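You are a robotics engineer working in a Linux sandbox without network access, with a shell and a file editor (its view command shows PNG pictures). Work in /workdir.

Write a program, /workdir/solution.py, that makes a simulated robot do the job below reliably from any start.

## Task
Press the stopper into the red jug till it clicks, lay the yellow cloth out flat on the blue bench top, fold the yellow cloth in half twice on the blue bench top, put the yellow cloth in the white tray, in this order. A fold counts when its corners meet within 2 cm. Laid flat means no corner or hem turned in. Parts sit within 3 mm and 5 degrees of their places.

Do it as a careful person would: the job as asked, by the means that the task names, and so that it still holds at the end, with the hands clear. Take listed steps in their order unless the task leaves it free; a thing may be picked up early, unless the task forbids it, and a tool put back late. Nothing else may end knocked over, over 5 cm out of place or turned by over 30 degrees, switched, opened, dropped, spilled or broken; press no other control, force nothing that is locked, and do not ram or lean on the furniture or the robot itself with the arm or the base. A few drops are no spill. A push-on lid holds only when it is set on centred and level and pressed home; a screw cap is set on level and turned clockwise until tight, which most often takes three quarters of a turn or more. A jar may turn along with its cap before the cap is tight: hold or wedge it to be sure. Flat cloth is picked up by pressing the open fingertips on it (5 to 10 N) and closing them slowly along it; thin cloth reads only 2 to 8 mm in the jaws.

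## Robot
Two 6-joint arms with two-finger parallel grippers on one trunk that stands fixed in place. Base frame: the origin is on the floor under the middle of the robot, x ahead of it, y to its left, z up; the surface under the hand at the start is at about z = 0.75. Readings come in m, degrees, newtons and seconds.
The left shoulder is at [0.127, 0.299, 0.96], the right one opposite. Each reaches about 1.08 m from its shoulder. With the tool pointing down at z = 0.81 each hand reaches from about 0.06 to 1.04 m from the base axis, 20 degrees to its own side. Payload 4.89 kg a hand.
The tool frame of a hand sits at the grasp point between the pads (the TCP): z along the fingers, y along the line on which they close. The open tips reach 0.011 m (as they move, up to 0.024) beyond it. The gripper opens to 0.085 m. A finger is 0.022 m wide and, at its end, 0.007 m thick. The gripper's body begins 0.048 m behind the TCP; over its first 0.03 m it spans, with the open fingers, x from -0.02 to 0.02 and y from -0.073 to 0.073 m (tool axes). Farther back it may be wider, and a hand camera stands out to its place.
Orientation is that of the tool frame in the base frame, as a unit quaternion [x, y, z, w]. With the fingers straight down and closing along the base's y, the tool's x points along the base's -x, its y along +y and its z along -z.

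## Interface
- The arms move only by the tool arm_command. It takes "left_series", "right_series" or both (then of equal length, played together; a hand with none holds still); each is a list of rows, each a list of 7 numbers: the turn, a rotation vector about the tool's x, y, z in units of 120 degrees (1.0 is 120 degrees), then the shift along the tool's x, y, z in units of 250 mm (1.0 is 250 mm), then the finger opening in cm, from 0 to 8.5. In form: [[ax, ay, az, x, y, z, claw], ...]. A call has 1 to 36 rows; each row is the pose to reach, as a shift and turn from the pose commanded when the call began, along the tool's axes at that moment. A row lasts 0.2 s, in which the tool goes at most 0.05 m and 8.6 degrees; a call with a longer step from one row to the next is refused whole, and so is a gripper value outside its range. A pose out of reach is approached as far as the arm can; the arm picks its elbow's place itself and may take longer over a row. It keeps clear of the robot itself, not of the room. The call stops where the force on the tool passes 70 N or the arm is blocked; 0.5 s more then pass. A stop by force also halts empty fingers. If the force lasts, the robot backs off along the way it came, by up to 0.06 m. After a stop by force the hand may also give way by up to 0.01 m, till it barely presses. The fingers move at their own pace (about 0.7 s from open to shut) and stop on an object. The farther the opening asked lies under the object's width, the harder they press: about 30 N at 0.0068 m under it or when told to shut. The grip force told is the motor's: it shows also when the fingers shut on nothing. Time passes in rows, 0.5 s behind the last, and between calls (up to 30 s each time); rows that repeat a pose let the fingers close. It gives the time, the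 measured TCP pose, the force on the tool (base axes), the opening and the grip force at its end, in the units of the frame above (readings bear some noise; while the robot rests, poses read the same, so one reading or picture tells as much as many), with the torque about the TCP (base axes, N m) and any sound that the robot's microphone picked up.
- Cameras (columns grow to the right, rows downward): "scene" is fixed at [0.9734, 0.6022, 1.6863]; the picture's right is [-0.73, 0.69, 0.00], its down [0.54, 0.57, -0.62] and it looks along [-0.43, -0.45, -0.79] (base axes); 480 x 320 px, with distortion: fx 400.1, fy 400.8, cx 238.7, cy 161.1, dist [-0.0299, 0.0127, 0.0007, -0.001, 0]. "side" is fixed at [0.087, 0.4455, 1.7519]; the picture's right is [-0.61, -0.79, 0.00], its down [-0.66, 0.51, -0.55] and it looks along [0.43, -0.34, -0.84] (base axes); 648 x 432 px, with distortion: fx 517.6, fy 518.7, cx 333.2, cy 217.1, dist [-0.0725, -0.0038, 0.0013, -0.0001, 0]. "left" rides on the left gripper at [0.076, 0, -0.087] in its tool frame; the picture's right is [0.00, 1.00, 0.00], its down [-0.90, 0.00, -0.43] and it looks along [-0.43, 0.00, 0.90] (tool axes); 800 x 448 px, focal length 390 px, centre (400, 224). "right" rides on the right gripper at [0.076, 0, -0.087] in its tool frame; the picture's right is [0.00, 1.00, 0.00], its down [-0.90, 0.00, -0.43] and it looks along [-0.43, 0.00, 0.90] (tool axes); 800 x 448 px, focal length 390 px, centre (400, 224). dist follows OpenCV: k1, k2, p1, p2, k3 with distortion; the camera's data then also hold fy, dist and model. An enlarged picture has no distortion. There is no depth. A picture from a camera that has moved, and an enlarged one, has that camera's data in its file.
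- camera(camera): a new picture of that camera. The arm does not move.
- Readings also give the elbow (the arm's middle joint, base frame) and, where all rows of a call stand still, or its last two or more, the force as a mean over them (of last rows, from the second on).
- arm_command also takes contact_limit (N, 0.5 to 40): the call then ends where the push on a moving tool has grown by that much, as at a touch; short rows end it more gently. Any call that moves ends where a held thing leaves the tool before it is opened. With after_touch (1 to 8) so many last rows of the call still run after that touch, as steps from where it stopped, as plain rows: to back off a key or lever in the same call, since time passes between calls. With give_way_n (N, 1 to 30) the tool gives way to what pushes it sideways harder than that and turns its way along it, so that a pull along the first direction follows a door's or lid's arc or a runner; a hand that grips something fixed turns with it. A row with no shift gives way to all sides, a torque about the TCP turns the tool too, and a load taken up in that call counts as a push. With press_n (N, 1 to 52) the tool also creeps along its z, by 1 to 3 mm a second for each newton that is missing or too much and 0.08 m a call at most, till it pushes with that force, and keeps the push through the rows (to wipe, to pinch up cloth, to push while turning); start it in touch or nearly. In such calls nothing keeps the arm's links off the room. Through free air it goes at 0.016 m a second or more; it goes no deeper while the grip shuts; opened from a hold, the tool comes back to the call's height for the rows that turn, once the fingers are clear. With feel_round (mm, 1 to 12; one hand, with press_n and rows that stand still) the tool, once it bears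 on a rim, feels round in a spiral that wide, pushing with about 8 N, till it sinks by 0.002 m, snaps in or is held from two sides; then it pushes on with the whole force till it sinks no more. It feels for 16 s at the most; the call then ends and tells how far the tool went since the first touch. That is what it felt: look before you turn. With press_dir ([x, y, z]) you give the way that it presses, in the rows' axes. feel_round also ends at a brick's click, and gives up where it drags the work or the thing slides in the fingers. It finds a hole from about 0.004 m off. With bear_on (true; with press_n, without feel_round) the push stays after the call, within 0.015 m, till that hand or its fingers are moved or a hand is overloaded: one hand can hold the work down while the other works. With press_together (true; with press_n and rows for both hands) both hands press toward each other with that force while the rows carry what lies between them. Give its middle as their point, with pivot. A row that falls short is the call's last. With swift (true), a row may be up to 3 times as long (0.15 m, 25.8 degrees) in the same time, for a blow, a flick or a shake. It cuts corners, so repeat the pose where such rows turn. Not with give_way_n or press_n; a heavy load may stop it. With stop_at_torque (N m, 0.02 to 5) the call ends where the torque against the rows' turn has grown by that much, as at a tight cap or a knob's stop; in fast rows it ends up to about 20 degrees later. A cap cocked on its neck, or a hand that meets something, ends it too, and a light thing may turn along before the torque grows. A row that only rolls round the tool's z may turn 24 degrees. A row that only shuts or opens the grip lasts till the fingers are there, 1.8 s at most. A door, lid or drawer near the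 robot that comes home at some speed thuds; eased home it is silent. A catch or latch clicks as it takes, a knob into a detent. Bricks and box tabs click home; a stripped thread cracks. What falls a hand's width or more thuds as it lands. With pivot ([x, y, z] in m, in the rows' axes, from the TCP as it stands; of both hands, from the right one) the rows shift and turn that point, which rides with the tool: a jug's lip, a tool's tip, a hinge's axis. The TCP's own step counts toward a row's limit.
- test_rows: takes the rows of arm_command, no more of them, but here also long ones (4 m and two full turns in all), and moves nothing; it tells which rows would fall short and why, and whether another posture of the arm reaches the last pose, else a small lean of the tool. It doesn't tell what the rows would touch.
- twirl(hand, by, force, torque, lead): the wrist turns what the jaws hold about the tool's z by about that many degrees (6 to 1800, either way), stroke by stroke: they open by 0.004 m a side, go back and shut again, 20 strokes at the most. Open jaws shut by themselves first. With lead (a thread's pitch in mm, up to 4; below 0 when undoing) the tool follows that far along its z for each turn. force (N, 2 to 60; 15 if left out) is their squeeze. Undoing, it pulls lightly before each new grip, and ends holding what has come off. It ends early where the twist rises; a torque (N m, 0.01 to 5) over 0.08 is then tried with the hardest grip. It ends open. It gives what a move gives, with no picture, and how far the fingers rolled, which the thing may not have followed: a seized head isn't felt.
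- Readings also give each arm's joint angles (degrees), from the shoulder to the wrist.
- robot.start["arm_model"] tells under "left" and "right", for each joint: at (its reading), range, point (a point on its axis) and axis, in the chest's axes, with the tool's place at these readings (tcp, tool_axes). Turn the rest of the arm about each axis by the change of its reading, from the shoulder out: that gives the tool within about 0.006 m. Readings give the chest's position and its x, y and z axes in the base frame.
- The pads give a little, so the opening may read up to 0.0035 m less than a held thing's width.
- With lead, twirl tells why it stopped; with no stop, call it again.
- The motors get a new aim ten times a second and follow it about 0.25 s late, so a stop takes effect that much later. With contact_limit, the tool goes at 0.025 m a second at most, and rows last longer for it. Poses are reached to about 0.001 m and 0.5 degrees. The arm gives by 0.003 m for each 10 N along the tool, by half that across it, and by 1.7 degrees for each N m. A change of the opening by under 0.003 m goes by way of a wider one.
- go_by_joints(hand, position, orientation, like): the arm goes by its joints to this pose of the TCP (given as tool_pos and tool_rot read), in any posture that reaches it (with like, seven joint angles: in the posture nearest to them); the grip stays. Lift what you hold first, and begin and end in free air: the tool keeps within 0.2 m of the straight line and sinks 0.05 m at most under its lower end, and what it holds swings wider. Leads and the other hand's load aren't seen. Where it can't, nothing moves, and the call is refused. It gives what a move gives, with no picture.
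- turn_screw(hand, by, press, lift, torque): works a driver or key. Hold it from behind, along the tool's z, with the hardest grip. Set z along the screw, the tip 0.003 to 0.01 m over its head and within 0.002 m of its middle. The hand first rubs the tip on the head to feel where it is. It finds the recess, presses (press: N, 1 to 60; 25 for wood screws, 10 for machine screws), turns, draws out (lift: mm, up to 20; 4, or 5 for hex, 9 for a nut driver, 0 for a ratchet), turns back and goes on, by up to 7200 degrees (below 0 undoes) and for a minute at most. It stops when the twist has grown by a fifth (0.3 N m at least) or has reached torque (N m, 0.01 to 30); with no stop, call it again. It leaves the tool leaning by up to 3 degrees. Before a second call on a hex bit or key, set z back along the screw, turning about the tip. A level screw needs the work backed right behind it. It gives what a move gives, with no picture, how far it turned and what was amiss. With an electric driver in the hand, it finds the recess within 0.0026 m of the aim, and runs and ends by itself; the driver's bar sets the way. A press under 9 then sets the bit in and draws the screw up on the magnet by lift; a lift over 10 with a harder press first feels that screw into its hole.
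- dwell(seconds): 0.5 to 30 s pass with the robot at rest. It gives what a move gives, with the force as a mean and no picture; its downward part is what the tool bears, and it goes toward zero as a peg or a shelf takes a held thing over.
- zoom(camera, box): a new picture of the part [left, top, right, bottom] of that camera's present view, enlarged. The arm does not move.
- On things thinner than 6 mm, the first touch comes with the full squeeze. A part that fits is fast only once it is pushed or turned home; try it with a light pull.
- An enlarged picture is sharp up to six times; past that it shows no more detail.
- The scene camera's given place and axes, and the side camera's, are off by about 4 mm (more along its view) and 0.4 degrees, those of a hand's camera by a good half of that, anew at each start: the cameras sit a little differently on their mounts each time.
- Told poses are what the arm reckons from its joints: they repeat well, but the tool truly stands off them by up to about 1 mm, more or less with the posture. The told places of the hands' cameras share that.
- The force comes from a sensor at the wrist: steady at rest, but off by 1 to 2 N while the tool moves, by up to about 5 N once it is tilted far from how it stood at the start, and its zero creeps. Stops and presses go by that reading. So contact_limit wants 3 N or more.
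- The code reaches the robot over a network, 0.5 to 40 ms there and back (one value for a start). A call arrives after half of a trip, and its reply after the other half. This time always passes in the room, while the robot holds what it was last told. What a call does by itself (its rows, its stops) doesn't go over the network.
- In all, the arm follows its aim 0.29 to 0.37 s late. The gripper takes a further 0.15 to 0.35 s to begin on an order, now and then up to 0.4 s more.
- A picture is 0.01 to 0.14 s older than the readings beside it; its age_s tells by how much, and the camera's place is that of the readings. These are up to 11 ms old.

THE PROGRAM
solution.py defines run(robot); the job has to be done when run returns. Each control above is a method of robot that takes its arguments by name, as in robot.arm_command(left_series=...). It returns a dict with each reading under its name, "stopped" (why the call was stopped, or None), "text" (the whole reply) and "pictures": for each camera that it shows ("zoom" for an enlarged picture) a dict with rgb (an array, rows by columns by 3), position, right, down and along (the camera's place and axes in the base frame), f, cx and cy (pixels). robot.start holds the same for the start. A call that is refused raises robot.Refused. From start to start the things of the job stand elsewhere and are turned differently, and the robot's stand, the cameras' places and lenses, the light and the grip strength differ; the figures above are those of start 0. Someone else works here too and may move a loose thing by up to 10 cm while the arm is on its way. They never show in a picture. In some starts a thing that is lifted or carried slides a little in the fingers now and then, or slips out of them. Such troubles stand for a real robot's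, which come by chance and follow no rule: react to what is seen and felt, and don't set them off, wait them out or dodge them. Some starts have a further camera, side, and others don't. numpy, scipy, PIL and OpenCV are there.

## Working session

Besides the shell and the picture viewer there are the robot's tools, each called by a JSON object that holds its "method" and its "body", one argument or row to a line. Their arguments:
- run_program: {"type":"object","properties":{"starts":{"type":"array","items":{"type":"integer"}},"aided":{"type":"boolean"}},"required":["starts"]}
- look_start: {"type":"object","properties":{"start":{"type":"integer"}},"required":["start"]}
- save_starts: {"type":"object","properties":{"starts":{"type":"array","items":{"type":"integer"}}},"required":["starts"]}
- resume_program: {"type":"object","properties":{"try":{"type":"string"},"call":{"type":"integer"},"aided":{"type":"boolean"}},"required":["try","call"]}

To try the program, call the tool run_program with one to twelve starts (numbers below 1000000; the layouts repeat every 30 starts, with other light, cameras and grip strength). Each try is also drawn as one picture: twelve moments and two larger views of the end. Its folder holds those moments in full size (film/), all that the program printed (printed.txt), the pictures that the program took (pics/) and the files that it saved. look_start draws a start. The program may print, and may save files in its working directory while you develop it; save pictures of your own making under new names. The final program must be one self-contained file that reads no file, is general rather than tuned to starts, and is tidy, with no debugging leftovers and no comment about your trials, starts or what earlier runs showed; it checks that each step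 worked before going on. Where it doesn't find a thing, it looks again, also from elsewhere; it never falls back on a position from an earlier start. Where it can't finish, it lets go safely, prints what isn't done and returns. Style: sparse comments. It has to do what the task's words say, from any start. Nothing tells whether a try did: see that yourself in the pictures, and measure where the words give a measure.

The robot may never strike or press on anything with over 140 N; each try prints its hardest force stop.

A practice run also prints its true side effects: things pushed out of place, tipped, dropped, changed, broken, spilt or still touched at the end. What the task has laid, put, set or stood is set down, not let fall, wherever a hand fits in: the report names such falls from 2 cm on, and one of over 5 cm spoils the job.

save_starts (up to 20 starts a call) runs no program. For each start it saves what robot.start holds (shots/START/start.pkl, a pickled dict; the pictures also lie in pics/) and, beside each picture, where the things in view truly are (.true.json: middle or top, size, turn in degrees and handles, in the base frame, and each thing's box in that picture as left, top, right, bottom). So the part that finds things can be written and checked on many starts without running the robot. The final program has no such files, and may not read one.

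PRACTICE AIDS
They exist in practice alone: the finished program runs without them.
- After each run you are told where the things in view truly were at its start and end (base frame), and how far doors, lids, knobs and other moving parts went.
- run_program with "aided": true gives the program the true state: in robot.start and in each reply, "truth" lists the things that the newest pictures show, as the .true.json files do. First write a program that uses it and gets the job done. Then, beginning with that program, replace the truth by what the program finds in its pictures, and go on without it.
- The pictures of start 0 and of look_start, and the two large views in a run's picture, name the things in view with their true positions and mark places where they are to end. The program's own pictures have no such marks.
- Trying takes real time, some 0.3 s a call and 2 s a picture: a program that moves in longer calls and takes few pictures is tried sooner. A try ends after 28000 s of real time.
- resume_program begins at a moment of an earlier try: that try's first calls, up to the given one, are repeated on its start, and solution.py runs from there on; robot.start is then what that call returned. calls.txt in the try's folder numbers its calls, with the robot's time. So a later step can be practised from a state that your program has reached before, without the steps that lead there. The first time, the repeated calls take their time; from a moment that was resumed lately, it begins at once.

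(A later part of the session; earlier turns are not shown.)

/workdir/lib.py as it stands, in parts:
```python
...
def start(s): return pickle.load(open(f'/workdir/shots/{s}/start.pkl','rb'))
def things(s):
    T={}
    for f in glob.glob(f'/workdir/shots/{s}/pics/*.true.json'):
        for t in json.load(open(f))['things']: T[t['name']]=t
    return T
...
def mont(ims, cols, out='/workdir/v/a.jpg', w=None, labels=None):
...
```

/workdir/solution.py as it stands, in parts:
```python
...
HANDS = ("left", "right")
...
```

```bash
cd /workdir && cat src/arm.py src/body.py
```

```text
class Arm:
    """Joint model of one arm, for reach and clearance checks."""

    def __init__(self, start, hand):
        m = start["arm_model"][hand]
        chest, axes = np.array(start["chest position"]), np.array(start["chest axes"])
        self.keep = [i for i, r in enumerate(m["range"]) if r[1] > r[0]]
        self.at = np.radians(m["at"])[self.keep]
        self.range = np.radians(m["range"])[self.keep]
        self.point = np.array(m["point"])[self.keep] @ axes + chest
        self.axis = np.array([unit(a) for a in np.array(m["axis"])[self.keep] @ axes])
        self.tcp = np.array(m["tcp"]) @ axes + chest
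        self.tool = Rotation.from_quat(start[hand + "_tool_rot"]).as_matrix()
        self.cross = np.array([np.cross(np.eye(3), a) for a in self.axis])

    def forward(self, q):
        R, t = np.eye(3), np.zeros(3)
        points, axes = [], []
        for p, a, K, d in zip(self.point, self.axis, self.cross, q - self.at):
            points.append(R @ p + t)
            axes.append(R @ a)
            R = R @ (np.eye(3) + np.sin(d) * K + (1 - np.cos(d)) * K @ K)
            t = points[-1] - R @ p
        return R @ self.tcp + t, R @ self.tool, np.array(points), np.array(axes)

    def solve(self, p, r, q):
        goal = r.as_matrix()
        for _ in range(40):
            tcp, R, points, axes = self.forward(q)
            err = np.r_[p - tcp, 0.3 * cv2.Rodrigues(goal @ R.T)[0].ravel()]
            if np.linalg.norm(err) < 5e-4:
                return q if q[2] > np.radians(14) and abs(np.sin(q[4])) > 0.25 else None
            J = np.vstack([np.cross(axes, tcp - points).T, 0.3 * axes.T])
            dq = J.T @ np.linalg.solve(J @ J.T + 1e-4 * np.eye(6), err)
            q = np.clip(q + dq * min(1, 0.4 / np.abs(dq).max()), self.range[:, 0], self.range[:, 1])
        return None

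    def spheres(self, q, claw):
        """Rows of x, y, z and radius that cover the arm from the elbow down."""
        tcp, R, points, _ = self.forward(q)
        elbow, wrist1, wrist2 = points[2:5]
        hub = tcp - 0.242 * R[:, 2]
        balls = [(*(elbow + (wrist1 - elbow) * t), 0.045) for t in np.linspace(0, 1, 8)]
        balls += [(*elbow, 0.07), (*wrist1, 0.055), (*(wrist1 + wrist2) / 2, 0.045), (*wrist2, 0.048), (*hub, 0.048)]
        balls += [(*(tcp - d * R[:, 2]), 0.043) for d in (0.09, 0.13, 0.18)]
        balls += [(*(tcp + R @ [0.076, 0, -0.087]), 0.032)]
        for side in (-1, 1):
            balls += [(*(tcp + R @ [0, side * (claw / 200 + out), z]), r)
                      for out, z, r in ((0.004, 0.01, 0.013), (0.014, -0.02, 0.018), (0.012, -0.05, 0.022))]
        return np.array(balls)


class Failed(Exception):
    pass


class Unsafe(Failed):
    pass


class Body:
    """Motion in the base frame. A pose is (position, (yaw, pitch, roll), claw in cm)."""

    def __init__(self, robot):
        self.robot = robot
        self.now = robot.start
        self.claw = {h: 8.5 for h in HANDS}
        self.arms = {h: Arm(robot.start, h) for h in HANDS}
        self.bench = None
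        self.jug = None
        self.handle = None

    def pos(self, hand):
        return np.array(self.now[hand + "_tool_pos"], float)

    def rot(self, hand):
        return Rotation.from_quat(self.now[hand + "_tool_rot"])

    def gap(self, hand):
        return float(self.now[hand + "_finger_gap"])

    def force(self, hand):
        return np.array(self.now[hand + "_contact_force"], float)

    def joints(self, hand):
        return np.radians(self.now[hand + "_joint angles"])[self.arms[hand].keep]

    def call(self, name, **args):
        reply = getattr(self.robot, name)(**args)
        if "left_tool_pos" in reply:
            self.now = reply
        return reply

    def look(self, camera):
        return Cam(self.call("camera", camera=camera)["pictures"][camera], camera in HANDS)

    def zoom(self, camera, box):
        return Cam(self.call("zoom", camera=camera, box=[int(round(b)) for b in box])["pictures"]["zoom"])

    def rows(self, hand, poses):
        p0, r0 = self.pos(hand), self.rot(hand).inv()
        return [[*((r0 * down(*a)).as_rotvec(degrees=True) / 120).tolist(), *(r0.apply(p - p0) / 0.25).tolist(), float(c)]
                for p, a, c in poses]

    def play(self, tracks, **options):
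        n = len(next(iter(tracks.values())))
        for i in range(0, n, 36):
            part = {h: t[i:i + 36] for h, t in tracks.items()}
            reply = self.call("arm_command", **{h + "_series": self.rows(h, t) for h, t in part.items()}, **options)
            for h, t in part.items():
                self.claw[h] = t[-1][2]
            if reply["stopped"]:
                break
        return reply

    def plan(self, legs, step=0.042, turn=7.5):
        """Cuts legs, each {hand: pose} with None for 'as it is', into rows."""
        state = {h: (self.pos(h), angles(self.rot(h)), self.claw[h]) for h in HANDS if any(h in leg for leg in legs)}
        tracks = {h: [] for h in state}
        for leg in legs:
            goal, n = {}, leg.get("rows", 1)
            for h, old in state.items():
                p, a, c = (o if v is None else v for o, v in zip(old, tuple(leg.get(h, ())) + (None,) * 3))
                goal[h] = (np.array(p, float), np.r_[a, 0, 0][:3].astype(float), c)
                n = max(n, norm(goal[h][0] - old[0]) / leg.get("step", step), norm(goal[h][1] - old[1]) / turn)
            n = int(np.ceil(n))
            for h, (p0, a0, c0) in state.items():
                p1, a1, c1 = goal[h]
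                for t in np.arange(1, n + 1) / n:
                    tracks[h].append((p0 + (p1 - p0) * t, a0 + (a1 - a0) * t, c0 + (c1 - c0) * t if leg.get("ease") else c1))
                tracks[h] += [tracks[h][-1]] * leg.get("rest", 0)
            state = goal
        return tracks

    def room(self, balls, past_jug=True):
        """The least gap between these spheres and the walls or the jug."""
        p, r = balls[:, :3], balls[:, 3]
        gaps = [1.0]
        if self.bench is not None:
            gaps += [(p[:, 1] - r - self.bench[0, 1]).min() + 0.01, (self.bench[1, 0] - p[:, 0] - r).min() - 0.02]
        if self.jug is not None and past_jug:
            posts = [(self.jug, 0.037, JUG_TOP - 0.07), (self.jug, 0.028, JUG_TOP - 0.025)]
            if self.handle is None:
                posts += [(self.jug, 0.065, JUG_TOP - 0.065)]
            else:
                posts += [(self.jug + d * heading(self.handle), 0.016, JUG_TOP - 0.03) for d in (0.047, -0.03)]
            for xy, radius, top in posts:
                gaps.append((np.hypot(norm(p[:, :2] - xy), np.maximum(p[:, 2] - top, 0)) - radius - r).min())
        return min(gaps)

    def safe(self, tracks, past_jug=True, margin=0.006):
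        """Whether all rows are in reach and clear of the walls, the jug and the other arm."""
        q = {h: self.joints(h) for h in HANDS}
        balls = {h: self.arms[h].spheres(q[h], self.claw[h]) for h in HANDS}

        def gap():
            a, b = balls.values()
            between = (norm(a[:, None, :3] - b[None, :, :3]) - a[:, None, 3] - b[None, :, 3]).min()
            return min(between - 0.01, *(self.room(balls[h], past_jug) for h in tracks))

        least = min(margin, gap() - 0.002)
        for row in zip(*tracks.values()):
            for h, (p, a, claw) in zip(tracks, row):
                q[h] = self.arms[h].solve(p, down(*a), q[h])
                if q[h] is None:
                    return False
                balls[h] = self.arms[h].spheres(q[h], claw)
            if gap() < least:
                return False
        return True

    def go(self, *legs, step=0.042, turn=7.5, past_jug=True, **options):
        tracks = self.plan(legs, step, turn)
        if not self.safe(tracks, past_jug):
            raise Unsafe("no clear way for the arm")
        return self.play(tracks, **options)

    def move(self, hand, p=None, a=None, claw=None, rows=1, rest=0, **options):
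        return self.go({hand: (p, a, claw), "rows": rows, "rest": rest}, **options)

    def within_reach(self, hand, p, a):
        """The point, drawn toward the shoulder as far as the arm needs."""
        arm, p = self.arms[hand], np.array(p, float)
        for _ in range(30):
            q = arm.solve(p, down(*np.r_[a, 0, 0][:3]), self.joints(hand))
            if q is not None and q[2] > np.radians(20):
                break
            p[:2] += 0.012 * unit(arm.point[0, :2] - p[:2])
        return p

    def route(self, goals, then=(), floor=BENCH_Z + 0.11):
        """Legs that bring the hands to their goals over whatever stands between, or None."""
        for height in (floor, JUG_TOP + 0.05, JUG_TOP + 0.11):
            for turn_late in (False, True):
                rise, cross = {}, {}
                for h, (p, a, claw) in goals.items():
                    here, now = self.pos(h), angles(self.rot(h))
                    a = now if a is None else a
                    if here[2] < height - 0.005 and (norm(here[:2] - p[:2]) > 0.02 or abs(now[0] - np.ravel(a)[0]) > 10):
                        rise[h] = (self.within_reach(h, at(here, height), now),)
                        cross[h] = (self.within_reach(h, at(p, max(height, p[2])), a), None if turn_late else a, claw)
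                    elif here[2] >= height - 0.005:
                        cross[h] = (self.within_reach(h, at(p, max(height, p[2])), a), None if turn_late else a, claw)
                legs = [leg for leg in (rise, cross) if leg] + [dict(goals, rest=1)]
                if self.safe(self.plan(legs + list(then))):
                    return legs
        return None

    def travel(self, goals, **options):
        legs = self.route(goals, **options)
        if legs is None:
            raise Unsafe("no clear way for the arm")
        return self.go(*legs)
```

```bash
cd /workdir && cat src/jug.py src/dbg.py src/e1.py lib.py; ls runs
```

```text
class Bench(Body):
    """Finds the things on the bench."""

    def __init__(self, robot):
        super().__init__(robot)
        self.tray = None
        self.views = []
        self.lens_error = np.zeros(2)

    def aside(self, hand):
        return np.array([0.48, 0.34 if hand == "left" else -0.26, JUG_TOP + 0.15]), (0, 0, 0), 8.5

    def survey(self, ahead=0.64, left=0.0):
        goals = {"left": (np.array([ahead, 0.27 + left, 1.2]), (0, -22), 8.5),
                 "right": (np.array([ahead, -0.14 + min(left, 0) / 2, 1.2]), (0, -22), 8.5)}
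        self.travel({h: (self.within_reach(h, p, a), a, c) for h, (p, a, c) in goals.items()})
        self.views = [self.look(h) for h in HANDS]
        return self.views

    def search(self, find, what):
        """Looks from one place after another till find makes something of the pictures."""
        for place in (None, (0.64, 0), (0.52, 0.13), (0.76, 0.1), (0.52, -0.12), (0.76, -0.1)):
            try:
                views = self.views if place is None else self.survey(*place)
            except Unsafe:
                continue
            for cam in views:
                found = find(cam)
                if found is not None:
                    return found
        raise Failed(f"the {what} was not found")

    def overview(self):
        first = [Cam(self.robot.start["pictures"][h], True) for h in HANDS]
        self.bench = self.search(lambda cam: find_bench(first + self.views), "blue bench top")

        def tray(cam):
            found = find_tray(cam, self.bench)
            return found if found is not None and found[1].min() > 0.08 else None

        self.tray = self.search(tray, "white tray")


class JugWork(Bench):
    HAND = "left"

    def free_yaw(self, xy, z, claw, prefer=0.0):
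        """The yaw nearest to the preferred one that leaves the most room at this place."""
        arm, options = self.arms[self.HAND], []
        for yaw in np.arange(-135, 136, 15.0):
            q = arm.solve(at(xy, z), down(yaw), self.joints(self.HAND))
            if q is not None:
                options.append((min(self.room(arm.spheres(q, claw)), 0.035) - 0.00005 * abs(yaw - prefer), yaw))
        if not options:
            raise Failed("the stopper is out of reach")
        return max(options)[1]

    def over_jug(self, xy, yaw):
        self.travel({self.HAND: (at(xy, JUG_TOP + 0.08), yaw, 8.5)})
        return self.look(self.HAND)

    def locate_jug(self):
        """Looks at the mouth from two opposite sides, which also tells how the camera sits."""
        hand = self.HAND
        for _ in range(4):
            def red(cam):
                return max(filter(None, (find_red(c, self.bench) for c in self.views)), key=lambda f: f[1], default=None)

            guess = self.search(red, "red jug")[0]
            self.views, self.jug, self.handle = [], guess, None
            self.travel({hand: (at(guess, JUG_TOP + 0.08), -90, 8.5), "right": self.aside("right")})
            first = self.look(hand)
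            mouth = find_mouth(first, guess)
            if mouth is not None and norm(mouth - guess) > 0.035:
                first = self.over_jug(mouth, -90)
                mouth = find_mouth(first, mouth)
            if mouth is None:
                continue
            second = self.over_jug(self.pos(hand)[:2] + 2 * (mouth - self.pos(hand)[:2]), 90)
            again = find_mouth(second, mouth)
            if again is not None and norm(again - mouth) < 0.016:
                self.jug = (mouth + again) / 2
                self.lens_error = turned((again - mouth) / 2, -90)
                self.handle = find_handle([first, second], self.jug)
                return
        raise Failed("the jug's mouth was not found")

    def seen_at(self, xy):
        return xy - turned(self.lens_error, angles(self.rot(self.HAND))[0])

    def stopper_in_view(self, cam):
        xy, score = find_stopper(cam, self.bench.mean(0), (self.bench[1] - self.bench[0]) / 2, bench=self.bench)
        return xy if score > 0.7 else None

    def take_stopper(self, xy):
        hand, grip_z = self.HAND, BENCH_Z + STOPPER_H + 0.001
        for _ in range(5):
            yaw = self.free_yaw(xy, grip_z, 7.5, angles(self.rot(hand))[0])
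            self.travel({hand: (at(xy, BENCH_Z + 0.12), yaw, 7.5)})
            found, score = find_stopper(self.look(hand), xy, 0.12, bench=self.bench)
            if score < 0.7:
                self.views = []
                xy = self.search(self.stopper_in_view, "stopper")
                continue
            moved, xy = norm(found - xy) > 0.02, self.seen_at(found)
            if moved:
                continue
            self.go({hand: (at(xy, grip_z + 0.04),)}, {hand: (at(xy, grip_z),), "step": 0.014})
            found, score = find_stopper(self.look(hand), xy, 0.02)
            self.log("at stopper", found - xy, score)
            self.move(hand, claw=3.8)
            if abs(self.gap(hand) - 2 * STOPPER_R) < 0.005:
                return
            self.go({hand: (None, None, 7.5)}, {hand: (at(xy, BENCH_Z + 0.12),)})
        raise Failed("the stopper could not be picked up")

    def insert(self, variant):
        hand = self.HAND
        seat_z = self.pos(hand)[2] - BENCH_Z + MOUTH_Z
        self.go({hand: (at(self.pos(hand), seat_z + 0.045),)}, {hand: (at(self.jug, seat_z + 0.045),), "rest": 1}, past_jug=False)
        self.log("over", self.gap(hand)); self.look(hand)
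        self.move(hand, at(self.jug, seat_z + 0.008), past_jug=False, rest=1)
        self.move(hand, at(self.jug, seat_z - 0.03), step=0.003, contact_limit=4, past_jug=False)
        self.log("touch", self.pos(hand) - at(self.jug, seat_z))
        if variant == 0:
            self.move(hand, rows=6, press_n=30, feel_round=4, past_jug=False)
            self.log("feel", self.pos(hand) - at(self.jug, seat_z))
        elif variant == 1:
            self.move(hand, rows=8, press_n=30, give_way_n=2, past_jug=False)
            self.log("give", self.pos(hand) - at(self.jug, seat_z))
        self.look(hand)
        self.go({hand: (None, None, 6.5)}, past_jug=False)
        self.go({hand: (at(self.jug, JUG_TOP + 0.045), None, None)}, {hand: (None, None, 0.0)}, past_jug=False); self.look(hand)
        self.move(hand, at(self.jug, JUG_TOP), step=0.004, contact_limit=4, past_jug=False)
        self.log("top", self.pos(hand)[2])
        for f in (20, 35, 50):
            self.move(hand, rows=5, press_n=f, past_jug=False)
            self.log("press", f, self.pos(hand)[2])
        self.move(hand, at(self.jug, JUG_TOP + 0.08), None, 8.5, past_jug=False); self.look(hand)
        self.log("done")

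    def move_jug(self, goal):
        hand = self.HAND
        yaw = wrap(self.handle, 180)
        grip_z = BENCH_Z + 0.175
        self.over_jug(self.jug, yaw)
        self.move(hand, at(self.jug, grip_z), step=0.02, past_jug=False, rest=1); self.look(hand)
        self.move(hand, claw=3.0, past_jug=False)
        self.log("jug grip")
        self.move(hand, at(self.jug, grip_z + 0.008), rest=2, past_jug=False)
        self.log("jug up"); self.look(hand)
        x = self.bench[0, 0] + 0.065
        self.go({hand: (at((x, self.jug[1]), grip_z + 0.008),)}, {hand: (at(goal, grip_z + 0.008),)}, step=0.03, past_jug=False)
        self.log("jug there")
        self.move(hand, at(goal, grip_z - 0.004), step=0.003, contact_limit=4, past_jug=False)
        self.log("jug down", self.pos(hand)[2] - grip_z)
        self.move(hand, claw=8.5, past_jug=False)
        self.move(hand, at(goal, JUG_TOP + 0.08), past_jug=False); self.look(hand)
        self.jug = np.array(goal)
        self.log("jug left")

import time as _time, pickle as _pickle, json as _json
_T0 = _time.time()
def truth(reply, name):
    for x in reply.get("truth") or []:
        if x["name"] == name: return x
def save(name, cam):
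    _pickle.dump(dict(rgb=cam.rgb, position=cam.pos, right=cam.R[0], down=cam.R[1], along=cam.R[2], f=cam.K[0,0], fy=cam.K[1,1], cx=cam.K[0,2], cy=cam.K[1,2], dist=cam.dist), open(name + ".pkl", "wb"))
np.set_printoptions(precision=4, suppress=True, linewidth=200)
def _log(self, *a):
    with open("log.txt", "a") as f:
        print(f"[{self.now['time']:.1f} {_time.time()-_T0:.0f}s c{self.ncall}]", *a, file=f)
Body.log = _log
Body.ncall = 0
_call = Body.call
def _call2(self, name, **args):
    r = _call(self, name, **args)
    self.ncall += 1
    extra = [l for l in r["text"].split("\n") if not l.startswith(("left_", "right_", "chest", "time", "left joints", "right joints"))]
    with open("log.txt", "a") as f:
        if name in ("camera", "zoom"):
            print(f"      c{self.ncall} {name} {args}", file=f)
        else:
            hs = [h for h in HANDS if h + "_series" in args]
            print(f"      c{self.ncall} t{r['time']:.1f}", {k: v for k, v in args.items() if "series" not in k}, *[f"{h[0]}:{len(args[h+'_series'])} p{self.pos(h)} a{angles(self.rot(h)).round(0)} f{self.force(h)} g{self.gap(h)} {r[h+'_gripper_force']}" for h in hs], [e[:170] for e in extra] or "", file=f)
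    if r.get("truth"):
        with open("truth.jsonl", "a") as f: print(_json.dumps(dict(call=self.ncall, name=name, truth=r["truth"])), file=f)
    return r
Body.call = _call2

def run(robot):
    b = JugWork(robot)
    b.overview()
    b.log(b.bench, b.tray)
    s = b.search(b.stopper_in_view, "stopper")
    b.locate_jug()
    b.log("jug", b.jug, b.handle, b.lens_error, s)
    b.take_stopper(s)
    b.insert(int(robot.start["left_tool_pos"][0] * 1e4) % 3)
    home = b.jug.copy()
    b.move_jug((b.bench[0, 0] + 0.065, b.bench[1, 1] - 0.07))
import pickle, cv2, numpy as np, glob, json, os, sys
exec(open('/workdir/src/base.py').read()); exec(open('/workdir/src/arm.py').read())
exec(open('/workdir/src/see.py').read())
def load(p):
    d=pickle.load(open(p,'rb')); return Cam(d, d['rgb'].shape[1]==800 and abs(d['f']-390)<20)
np.set_printoptions(precision=3,suppress=True,linewidth=200)
def start(s): return pickle.load(open(f'/workdir/shots/{s}/start.pkl','rb'))
def things(s):
    T={}
    for f in glob.glob(f'/workdir/shots/{s}/pics/*.true.json'):
        for t in json.load(open(f))['things']: T[t['name']]=t
    return T
def tri(cs,ps):
    A=np.zeros((3,3));b=np.zeros(3)
    for c,p in zip(cs,ps):
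        r=c.rays(np.array(p,float)); M=np.eye(3)-np.outer(r,r); A+=M;b+=M@c.pos
    return np.linalg.solve(A,b)
def mont(ims, cols, out='/workdir/v/a.jpg', w=None, labels=None):
    ims=[i if i.ndim==3 else np.dstack([i]*3) for i in ims]
    if w: ims=[cv2.resize(i,(w,int(i.shape[0]*w/i.shape[1])),interpolation=cv2.INTER_AREA if i.shape[1]>w else cv2.INTER_CUBIC) for i in ims]
    H=max(i.shape[0] for i in ims); W=max(i.shape[1] for i in ims)
    rows=(len(ims)+cols-1)//cols
    M=np.zeros((rows*H,cols*W,3),np.uint8)
    for k,i in enumerate(ims):
        i=np.ascontiguousarray(i).copy()
        if labels: cv2.putText(i,str(labels[k]),(4,16),0,0.5,(255,255,255),1,cv2.LINE_AA)
        M[k//cols*H:k//cols*H+i.shape[0],k%cols*W:k%cols*W+i.shape[1]]=i
    cv2.imwrite(out,M[:,:,::-1],[cv2.IMWRITE_JPEG_QUALITY,90])
003_start0
004_start0
005_start0
005_start1
005_start11
005_start9
006_start30
006_start31
006_start33
006_start34
006_start35
006_start37
006_start38
006_start40
006_start44
006_start52
006_start54
006_start57
007_start31
007_start60
007_start63
007_start68
007_start70
007_start76
```

View /workdir/start0/pics/000_side.png

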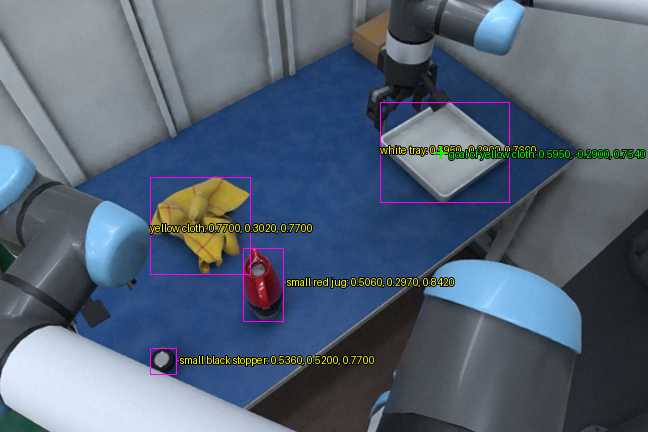

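```bash
cd /workdir && ls runs/005_start1 runs/005_start1/pics | head -60; cat runs/005_start1/log.txt | cut -c1-220 | head -60; cat shots/0/pics/000_side.true.json | head -c 3000; cat fake.py
```

```text
runs/005_start1:
a.pkl
b.pkl
c.pkl
calls.txt
d.pkl
e.pkl
f.pkl
film
film.png
g.pkl
pics
printed.txt
solution.py

runs/005_start1/pics:
000_left.json
000_left.png
000_right.json
000_right.png
000_scene.json
000_scene.png
000_side.json
000_side.png
002_left.json
002_left.png
006_left.json
006_left.png
009_left.json
009_left.png
011_left.json
011_left.png
015_right.json
015_right.png
016_scene.json
016_scene.png
023_left.json
023_left.png
{"time_s": 0.0, "things": [{"name": "small red jug", "centre": [0.506, 0.297, 0.842], "size": [0.101, 0.072, 0.184], "yaw": -24.0, "tilt": 0, "foot_top_z": [0.75, 0.934], "handles": [[0.463, 0.316, 0.894]], "box": [243, 248, 283, 321]}, {"name": "small black stopper", "centre": [0.536, 0.52, 0.77], "size": [0.048, 0.048, 0.041], "yaw": 71.0, "tilt": 0, "foot_top_z": [0.75, 0.791], "box": [150, 348, 176, 374]}, {"name": "yellow cloth", "centre": [0.77, 0.302, 0.77], "corners": [[0.878, 0.22, 0.761], [0.836, 0.409, 0.753], [0.662, 0.349, 0.751], [0.785, 0.164, 0.751]], "top_z": 0.81, "own_corners": [[0.662, 0.349, 0.751], [0.74, 0.239, 0.751], [0.785, 0.164, 0.751], [0.836, 0.409, 0.753]], "lies_open": 0.33, "box": [150, 177, 250, 274]}, {"name": "blue bench top", "top": [0.725, 0.03, 0.75], "size": [1.21, 0.69], "yaw": -90.0}, {"name": "tray", "top": [0.595, -0.29, 0.754], "size": [0.224, 0.224], "yaw": -90.0}, {"name": "white tray", "centre": [0.595, -0.29, 0.766], "size": [0.23, 0.23, 0.032], "yaw": -90.0, "tilt": 0, "foot_top_z": [0.75, 0.782], "box": [380, 102, 509, 202]}]}# kinematic stand-in for the robot: checks motion code offline
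from lib import *
class Fake:
    class Refused(Exception): pass
    def __init__(s, n):
        s.start=start(n); s.st={k:v for k,v in s.start.items() if k not in('pictures','arm_model')}; s.arms={h:Arm(s.start,h) for h in HANDS}; s.q={h:s.arms[h].at.copy() for h in HANDS}
    def arm_command(s, **a):
        for h in HANDS:
            rows=a.get(h+'_series')
            if not rows: continue
            assert len(rows)<=36
            p0=np.array(s.st[h+'_tool_pos']); r0=Rotation.from_quat(s.st[h+'_tool_rot']); pp,rr=p0,r0
            for row in rows:
                p=p0+r0.apply(np.array(row[3:6])*0.25); r=r0*Rotation.from_rotvec(np.array(row[:3])*120,degrees=True)
                k=3 if a.get('swift') else 1
                assert norm(p-pp)<=0.05*k and np.degrees((rr.inv()*r).magnitude())<=8.6*k,(norm(p-pp),np.degrees((rr.inv()*r).magnitude()))
                pp,rr=p,r; q=s.arms[h].solve(p,r,s.q[h]); assert q is not None; s.q[h]=q
            s.st[h+'_tool_pos']=p.tolist(); s.st[h+'_tool_rot']=r.as_quat().tolist(); s.st[h+'_finger_gap']=row[6]/100
            j=np.zeros(7); j[s.arms[h].keep]=np.degrees(s.q[h]); s.st[h+'_joint angles']=j.tolist()
        s.st['time']+=0.2*len(a.get('left_series') or a.get('right_series'))+0.5
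        return dict(s.st,pictures={})cat: runs/005_start1/log.txt: No such file or directory
```

View /workdir/runs/005_start1/film.png

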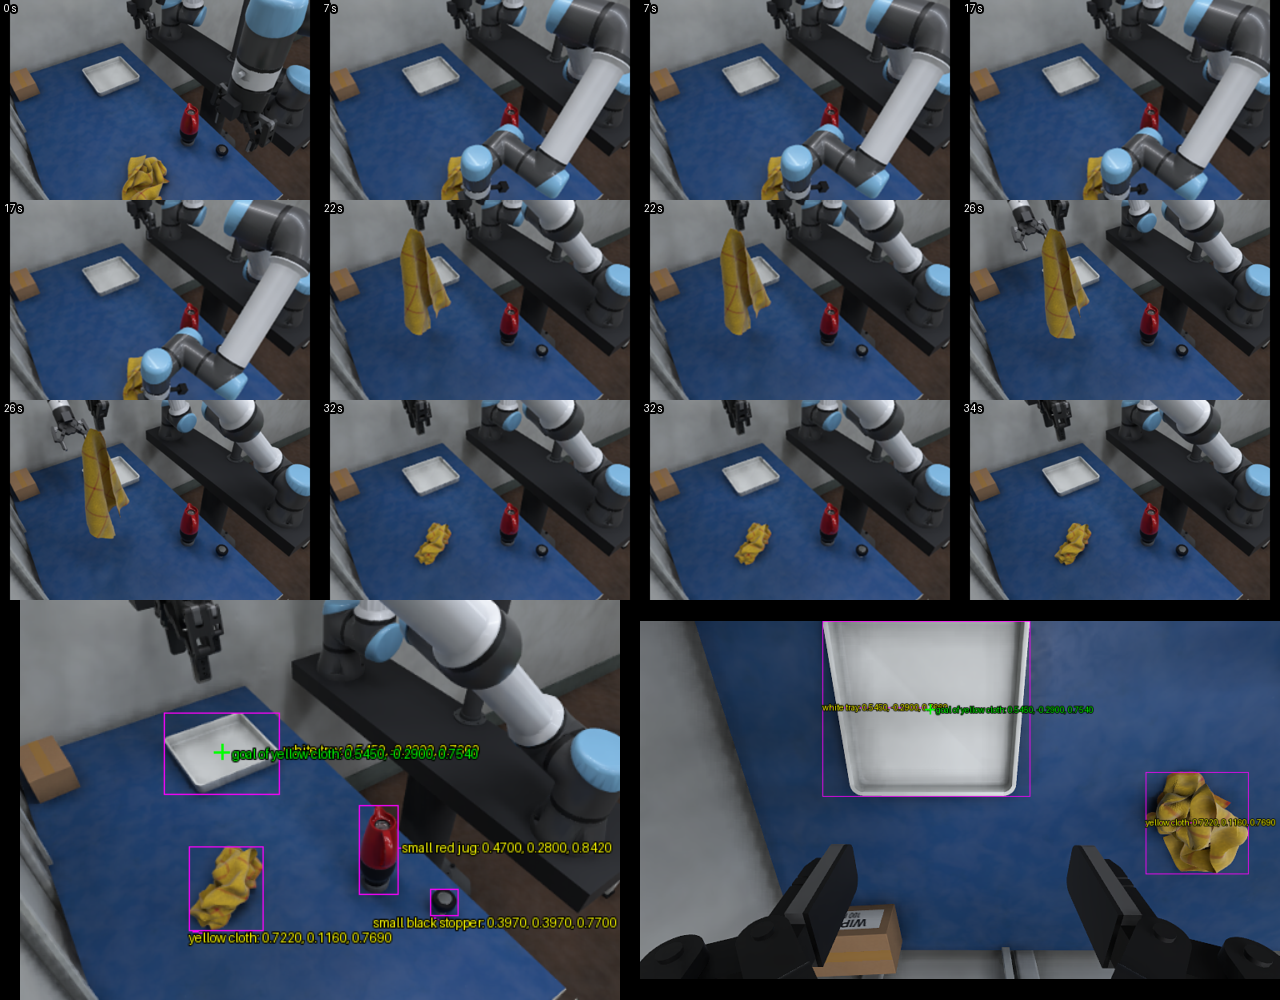

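```bash
cd /workdir && cat runs/005_start1/printed.txt | cut -c1-250 | head -60; python3 -c "
from lib import *
for s in range(30):
    T=things(s); c=T.get('yellow cloth'); b=T.get('blue bench top'); j=T.get('small red jug'); st=start(s)
    print(s, b['top'][:2] if b else None, 'jug', j['centre'][:2] if j else None, 'cloth', c['centre'][:2] if c else None, c and c.get('lies_open'), c and c['top_z'], list(st['pictures']), np.round(st['chest position'],2))
"
```

```text
mode 1 -15.88716850276397
[6.7 6s] pre left p=[0.7316 0.4467 0.7894] f=[ 0.5 -0.4  0.7] gap=0.0403 grip=0.2 stop=None {}
[8.3 10s] touch left p=[0.732  0.4456 0.7741] f=[ 0.7 -0.3  2.1] gap=0.0403 grip=0.1 stop=stopped in row 6 (left hand): the force on the tool changed by as much as was asked; the commanded pose now lies on the row's line, as far along as the tool got
[17.0 27s] pinch left p=[0.7331 0.4457 0.7759] f=[-0.2 -1.3  8.9] gap=0.0012 grip=32.0 stop=None {}
[18.3 31s] lift left p=[0.732  0.4456 0.8161] f=[ 0.1 -0.5 -0.3] gap=0.0012 grip=31.6 stop=None {}
[22.2 41s] up left p=[0.6989 0.1239 1.2829] f=[ 0.4 -0.3 -0.3] gap=0.0012 grip=31.6 stop=None {}
{'name': 'yellow cloth', 'centre': [0.724, 0.123, 1.029], 'corners': [[0.808, 0.133, 0.948], [0.798, 0.19, 0.927], [0.629, 0.101, 0.936], [0.675, 0.06, 0.898]], 'top_z': 1.27, 'own_corners': [[0.703, 0.177, 0.949], [0.73, 0.123, 0.818], [0.731, 0.084
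[30.1 59s] laid left p=[0.7039 0.1149 1.2758] f=[-0.3  0.8 -0.3] gap=0.0012 grip=31.8 stop=None {}
{'name': 'yellow cloth', 'centre': [0.722, 0.116, 0.769], 'corners': [[0.818, 0.131, 0.757], [0.78, 0.191, 0.751], [0.639, 0.103, 0.751], [0.688, 0.039, 0.784]], 'top_z': 0.814, 'own_corners': [[0.681, 0.156, 0.767], [0.753, 0.117, 0.751], [0.753, 0.
[34.0 66s] end left p=[0.7129 0.1171 1.2606] f=[0.1 0.2 0.1] gap=0.0853 grip=0.1 stop=None {}
0 [0.725, 0.03] jug [0.506, 0.297] cloth [0.77, 0.302] 0.33 0.81 ['scene', 'right', 'left', 'side'] [-0.   -0.    0.96]
1 [0.675, 0.03] jug [0.47, 0.28] cloth [0.699, 0.327] 0.25 0.814 ['scene', 'right', 'left', 'side'] [0.   0.   0.96]
2 [0.675, -0.07] jug [0.481, 0.068] cloth [0.635, 0.167] 0.25 0.807 ['scene', 'right', 'left', 'side'] [-0.    0.    0.96]
3 [0.825, -0.07] jug [0.672, 0.066] cloth [0.805, 0.139] 0.26 0.814 ['scene', 'right', 'left', 'side'] [0.   0.   0.96]
4 [0.825, -0.07] jug [0.713, 0.318] cloth [0.86, 0.235] 0.27 0.809 ['scene', 'right', 'left', 'side'] [-0.    0.    0.96]
5 [0.825, -0.07] jug [0.678, 0.033] cloth [0.845, 0.186] 0.24 0.811 ['scene', 'right', 'left', 'side'] [ 0.   -0.    0.96]
6 [0.875, -0.07] jug [0.669, 0.186] cloth [0.877, 0.183] 0.33 0.809 ['scene', 'right', 'left', 'side'] [0.   0.   0.96]
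7 [0.725, -0.02] jug [0.455, 0.174] cloth [0.66, 0.233] 0.26 0.814 ['scene', 'right', 'left', 'side'] [ 0.   -0.    0.96]
8 [0.875, 0.03] jug [0.782, 0.146] cloth [0.901, 0.272] 0.31 0.817 ['scene', 'right', 'left', 'side'] [-0.   -0.    0.96]
9 [0.675, -0.02] jug [0.456, 0.155] cloth [0.713, 0.253] 0.27 0.814 ['scene', 'right', 'left', 'side'] [ 0.   -0.    0.96]
10 [0.675, -0.12] jug [0.387, 0.04] cloth [0.722, 0.178] 0.31 0.81 ['scene', 'right', 'left', 'side'] [0.   0.   0.96]
11 [0.725, -0.02] jug [0.513, 0.199] cloth [0.747, 0.283] 0.24 0.812 ['scene', 'right', 'left', 'side'] [-0.    0.    0.96]
12 [0.775, 0.03] jug [0.536, 0.266] cloth [0.785, 0.272] 0.31 0.808 ['scene', 'right', 'left', 'side'] [-0.   -0.    0.96]
13 [0.775, -0.02] jug [0.574, 0.218] cloth [0.812, 0.237] 0.25 0.812 ['scene', 'right', 'left', 'side'] [0.   0.   0.96]
14 [0.775, -0.07] jug [0.529, 0.334] cloth [0.715, 0.179] 0.27 0.815 ['scene', 'right', 'left', 'side'] [0.   0.   0.96]
15 [0.675, -0.07] jug [0.5, 0.064] cloth [0.69, 0.204] 0.24 0.812 ['scene', 'right', 'left', 'side'] [-0.   -0.    0.96]
16 [0.725, -0.02] jug [0.525, 0.279] cloth [0.703, 0.271] 0.33 0.812 ['scene', 'right', 'left', 'side'] [0.   0.   0.96]
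17 [0.825, -0.07] jug [0.593, 0.063] cloth [0.825, 0.196] 0.22 0.807 ['scene', 'right', 'left', 'side'] [ 0.   -0.    0.96]
18 [0.825, 0.03] jug [0.64, 0.224] cloth [0.849, 0.342] 0.25 0.815 ['scene', 'right', 'left', 'side'] [-0.    0.    0.96]
19 [0.675, -0.07] jug [0.427, 0.024] cloth [0.637, 0.179] 0.32 0.812 ['scene', 'right', 'left', 'side'] [ 0.   -0.    0.96]
20 [0.825, 0.03] jug [0.624, 0.325] cloth [0.847, 0.359] 0.3 0.808 ['scene', 'right', 'left', 'side'] [0.   0.   0.96]
21 [0.775, -0.02] jug [0.533, 0.198] cloth [0.81, 0.225] 0.32 0.814 ['scene', 'right', 'left', 'side'] [-0.   -0.    0.96]
22 [0.725, -0.02] jug [0.431, 0.36] cloth [0.748, 0.214] 0.36 0.813 ['scene', 'right', 'left', 'side'] [ 0.   -0.    0.96]
23 [0.825, -0.02] jug [0.616, 0.256] cloth [0.773, 0.261] 0.29 0.807 ['scene', 'right', 'left', 'side'] [-0.   -0.    0.96]
24 [0.875, -0.12] jug [0.6, 0.306] cloth [0.92, 0.163] 0.27 0.813 ['scene', 'right', 'left', 'side'] [-0.   -0.    0.96]
25 [0.675, -0.02] jug [0.495, 0.152] cloth [0.688, 0.252] 0.24 0.811 ['scene', 'right', 'left', 'side'] [-0.   -0.    0.96]
26 [0.675, 0.03] jug [0.496, 0.193] cloth [0.678, 0.283] 0.23 0.811 ['scene', 'right', 'left', 'side'] [-0.    0.    0.96]
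27 [0.675, 0.03] jug [0.444, 0.254] cloth [0.653, 0.277] 0.32 0.818 ['scene', 'right', 'left', 'side'] [ 0.   -0.    0.96]
28 [0.825, 0.03] jug [0.647, 0.212] cloth [0.844, 0.267] 0.25 0.82 ['scene', 'right', 'left', 'side'] [ 0.   -0.    0.96]
29 [0.725, 0.03] jug [0.47, 0.369] cloth [0.699, 0.243] 0.24 0.807 ['scene', 'right', 'left', 'side'] [ 0.   -0.    0.96]
```

```bash
cd /workdir && python3 -c "
from lib import *
st=start(0)
for h in HANDS: print(h, st['arm_model'][h]['range'], st['arm_model'][h]['at'])
ims=[]
for s in (0,9,11):
    for f in sorted(glob.glob(f'runs/005_start{s}/pics/*.png'))[4:]:
        print(f)
"; grep -n "def \|press_n\|contact_limit" runs/005_start0/solution.py | tail -30; tail -50 runs/005_start0/solution.py
```

```text
left [[-170.0, 170.0], [-95.0, 112.0], [0.0, 0.0], [2.0, 164.0], [-66.0, 273.0], [-170.0, 170.0], [-175.0, 175.0]] [-28.88, -2.28, 0.0, 101.65, 99.4, 90.02, -28.86]
right [[-170.0, 170.0], [-95.0, 112.0], [0.0, 0.0], [2.0, 164.0], [-66.0, 273.0], [-170.0, 170.0], [-175.0, 175.0]] [22.73, 14.87, 0.0, 85.96, 100.89, 89.97, 22.74]
runs/005_start0/pics/002_left.png
runs/005_start0/pics/006_left.png
runs/005_start0/pics/009_left.png
runs/005_start0/pics/011_left.png
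runs/005_start0/pics/015_right.png
runs/005_start0/pics/016_scene.png
runs/005_start0/pics/023_left.png
runs/005_start9/pics/002_left.png
runs/005_start9/pics/006_left.png
runs/005_start9/pics/008_left.png
runs/005_start9/pics/010_left.png
runs/005_start9/pics/014_right.png
runs/005_start9/pics/015_scene.png
runs/005_start9/pics/022_left.png
runs/005_start11/pics/002_left.png
runs/005_start11/pics/006_left.png
runs/005_start11/pics/009_left.png
runs/005_start11/pics/011_left.png
runs/005_start11/pics/015_right.png
runs/005_start11/pics/016_scene.png
runs/005_start11/pics/023_left.png
10:def unit(v):
15:def down(yaw=0.0, pitch=0.0, roll=0.0):
22:    def __init__(self, pic):
31:    def project(self, pts):
42:    def rays(self, px):
48:    def on_plane(self, px, z):
54:    def __init__(self, robot):
59:    def pos(self, hand):
62:    def rot(self, hand):
65:    def gap(self, hand):
68:    def force(self, hand):
71:    def call(self, name, **args):
77:    def look(self, camera):
80:    def zoom(self, camera, box):
83:    def rows(self, hand, poses):
88:    def play(self, tracks, **options):
100:    def plan(self, legs, step=0.04, turn=7.5):
122:    def go(self, *legs, step=0.04, turn=7.5, **options):
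125:    def move(self, hand, p=None, r=None, claw=None, rows=1, **options):
132:    def __init__(self, start, hand):
144:    def forward(self, q):
154:    def solve(self, p, r, q):
168:def truth(reply, name):
173:def save(name, cam):
175:def show(b, tag, hand):
179:def top(b, H, x, y, z=1.05):
183:def run(robot):
196:    b.move(H, [*g, 0.76], step=0.005, contact_limit=4); show(b, "touch", H); save("b", b.look(H))
197:    b.go({H: (None, None, 0.0), "rows": 8, "ease": True}, press_n=7); show(b, "pinch", H); save("c", b.look(H))
            err = np.r_[p - tcp, 0.3 * cv2.Rodrigues(goal @ R.T)[0].ravel()]
            if np.linalg.norm(err) < 5e-4:
                return q
            J = np.vstack([np.cross(axes, tcp - points).T, 0.3 * axes.T])
            dq = J.T @ np.linalg.solve(J @ J.T + 1e-4 * np.eye(6), err)
            q = np.clip(q + dq * min(1, 0.4 / np.abs(dq).max()), self.range[:, 0], self.range[:, 1])
        return None

import time as _time, pickle as _pickle
_T0 = _time.time()
def truth(reply, name):
    t = reply.get("truth")
    if isinstance(t, dict): t = t.get("things", t)
    for x in t or []:
        if x["name"] == name: return x
def save(name, cam):
    _pickle.dump(dict(rgb=cam.rgb, position=cam.pos, right=cam.R[0], down=cam.R[1], along=cam.R[2], f=cam.K[0,0], fy=cam.K[1,1], cx=cam.K[0,2], cy=cam.K[1,2], dist=cam.dist), open(name + ".pkl", "wb"))
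def show(b, tag, hand):
    n = b.now
    print(f"[{n['time']:.1f} {_time.time()-_T0:.0f}s] {tag} {hand} p={np.round(b.pos(hand),4)} f={b.force(hand)} gap={b.gap(hand)} grip={n[hand+'_gripper_force']} stop={n['stopped']}", {k: v for k, v in n.items() if 'sound' in k or 'heard' in k})

def top(b, H, x, y, z=1.05):
    b.move(H, [x + 0.035, y, z], down(0, -25.5), 8.5)
    return b.look(H)

def run(robot):
    b = Body(robot)
    H = "left"
    cl = truth(robot.start, "yellow cloth"); bench = truth(robot.start, "blue bench top")["top"]
    k = np.array(cl["centre"]); C = np.array(cl["own_corners"])
    mode = int(round(k[0] * 1000)) % 2
    save("a", top(b, H, k[0], k[1]))
    c = C[3]; d = unit((k - c)[:2]); yaw = np.degrees(np.arctan2(d[1], d[0]))
    if mode: yaw += 90
    yaw = (yaw + 90) % 180 - 90
    g = c[:2] + d * (0.012 if mode else 0.028)
    print("mode", mode, yaw)
    b.go({H: ([*g, 1.0], down(yaw), 4.0)}, {H: ([*g, 0.79],)}); show(b, "pre", H)
    b.move(H, [*g, 0.76], step=0.005, contact_limit=4); show(b, "touch", H); save("b", b.look(H))
    b.go({H: (None, None, 0.0), "rows": 8, "ease": True}, press_n=7); show(b, "pinch", H); save("c", b.look(H))
    b.move(H, [*g, 0.82], step=0.02); show(b, "lift", H); save("d", b.look(H))
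    b.go({H: ([k[0], k[1], 1.15],)}, {H: ([0.7, 0.1, 1.3], down(0))}); show(b, "up", H)
    b.move("right", [0.7, -0.2, 1.05], down(90, 45)); 
    save("e", b.look("right")); save("f", b.look("scene")); print(truth(b.now, "yellow cloth"), b.pos(H))
    b.move("right", [0.55, -0.25, 1.1], down(0))
    x = min(bench[0] + 0.15, 0.88)
    b.go({H: ([x, -0.1 + bench[1], 1.18],)}, {H: ([x, 0.32 + bench[1], 0.79],), "step": 0.025}); show(b, "laid", H)
    b.move(H, claw=4.0)
    b.move(H, b.pos(H) + [0, 0, 0.25])
    save("g", top(b, H, x, 0.1 + bench[1])); print(truth(b.now, "yellow cloth")); show(b, "end", H)
```

```bash
cd /workdir && python3 -c "
from lib import *
ims=[cv2.imread(f)[:,:,::-1] for f in ['runs/005_start0/pics/002_left.png','runs/005_start0/pics/006_left.png','runs/005_start0/pics/009_left.png','runs/005_start0/pics/023_left.png','runs/005_start9/pics/022_left.png','runs/005_start11/pics/023_left.png']]
mont(ims,2,w=700)
"
```

```text
(no output)
```

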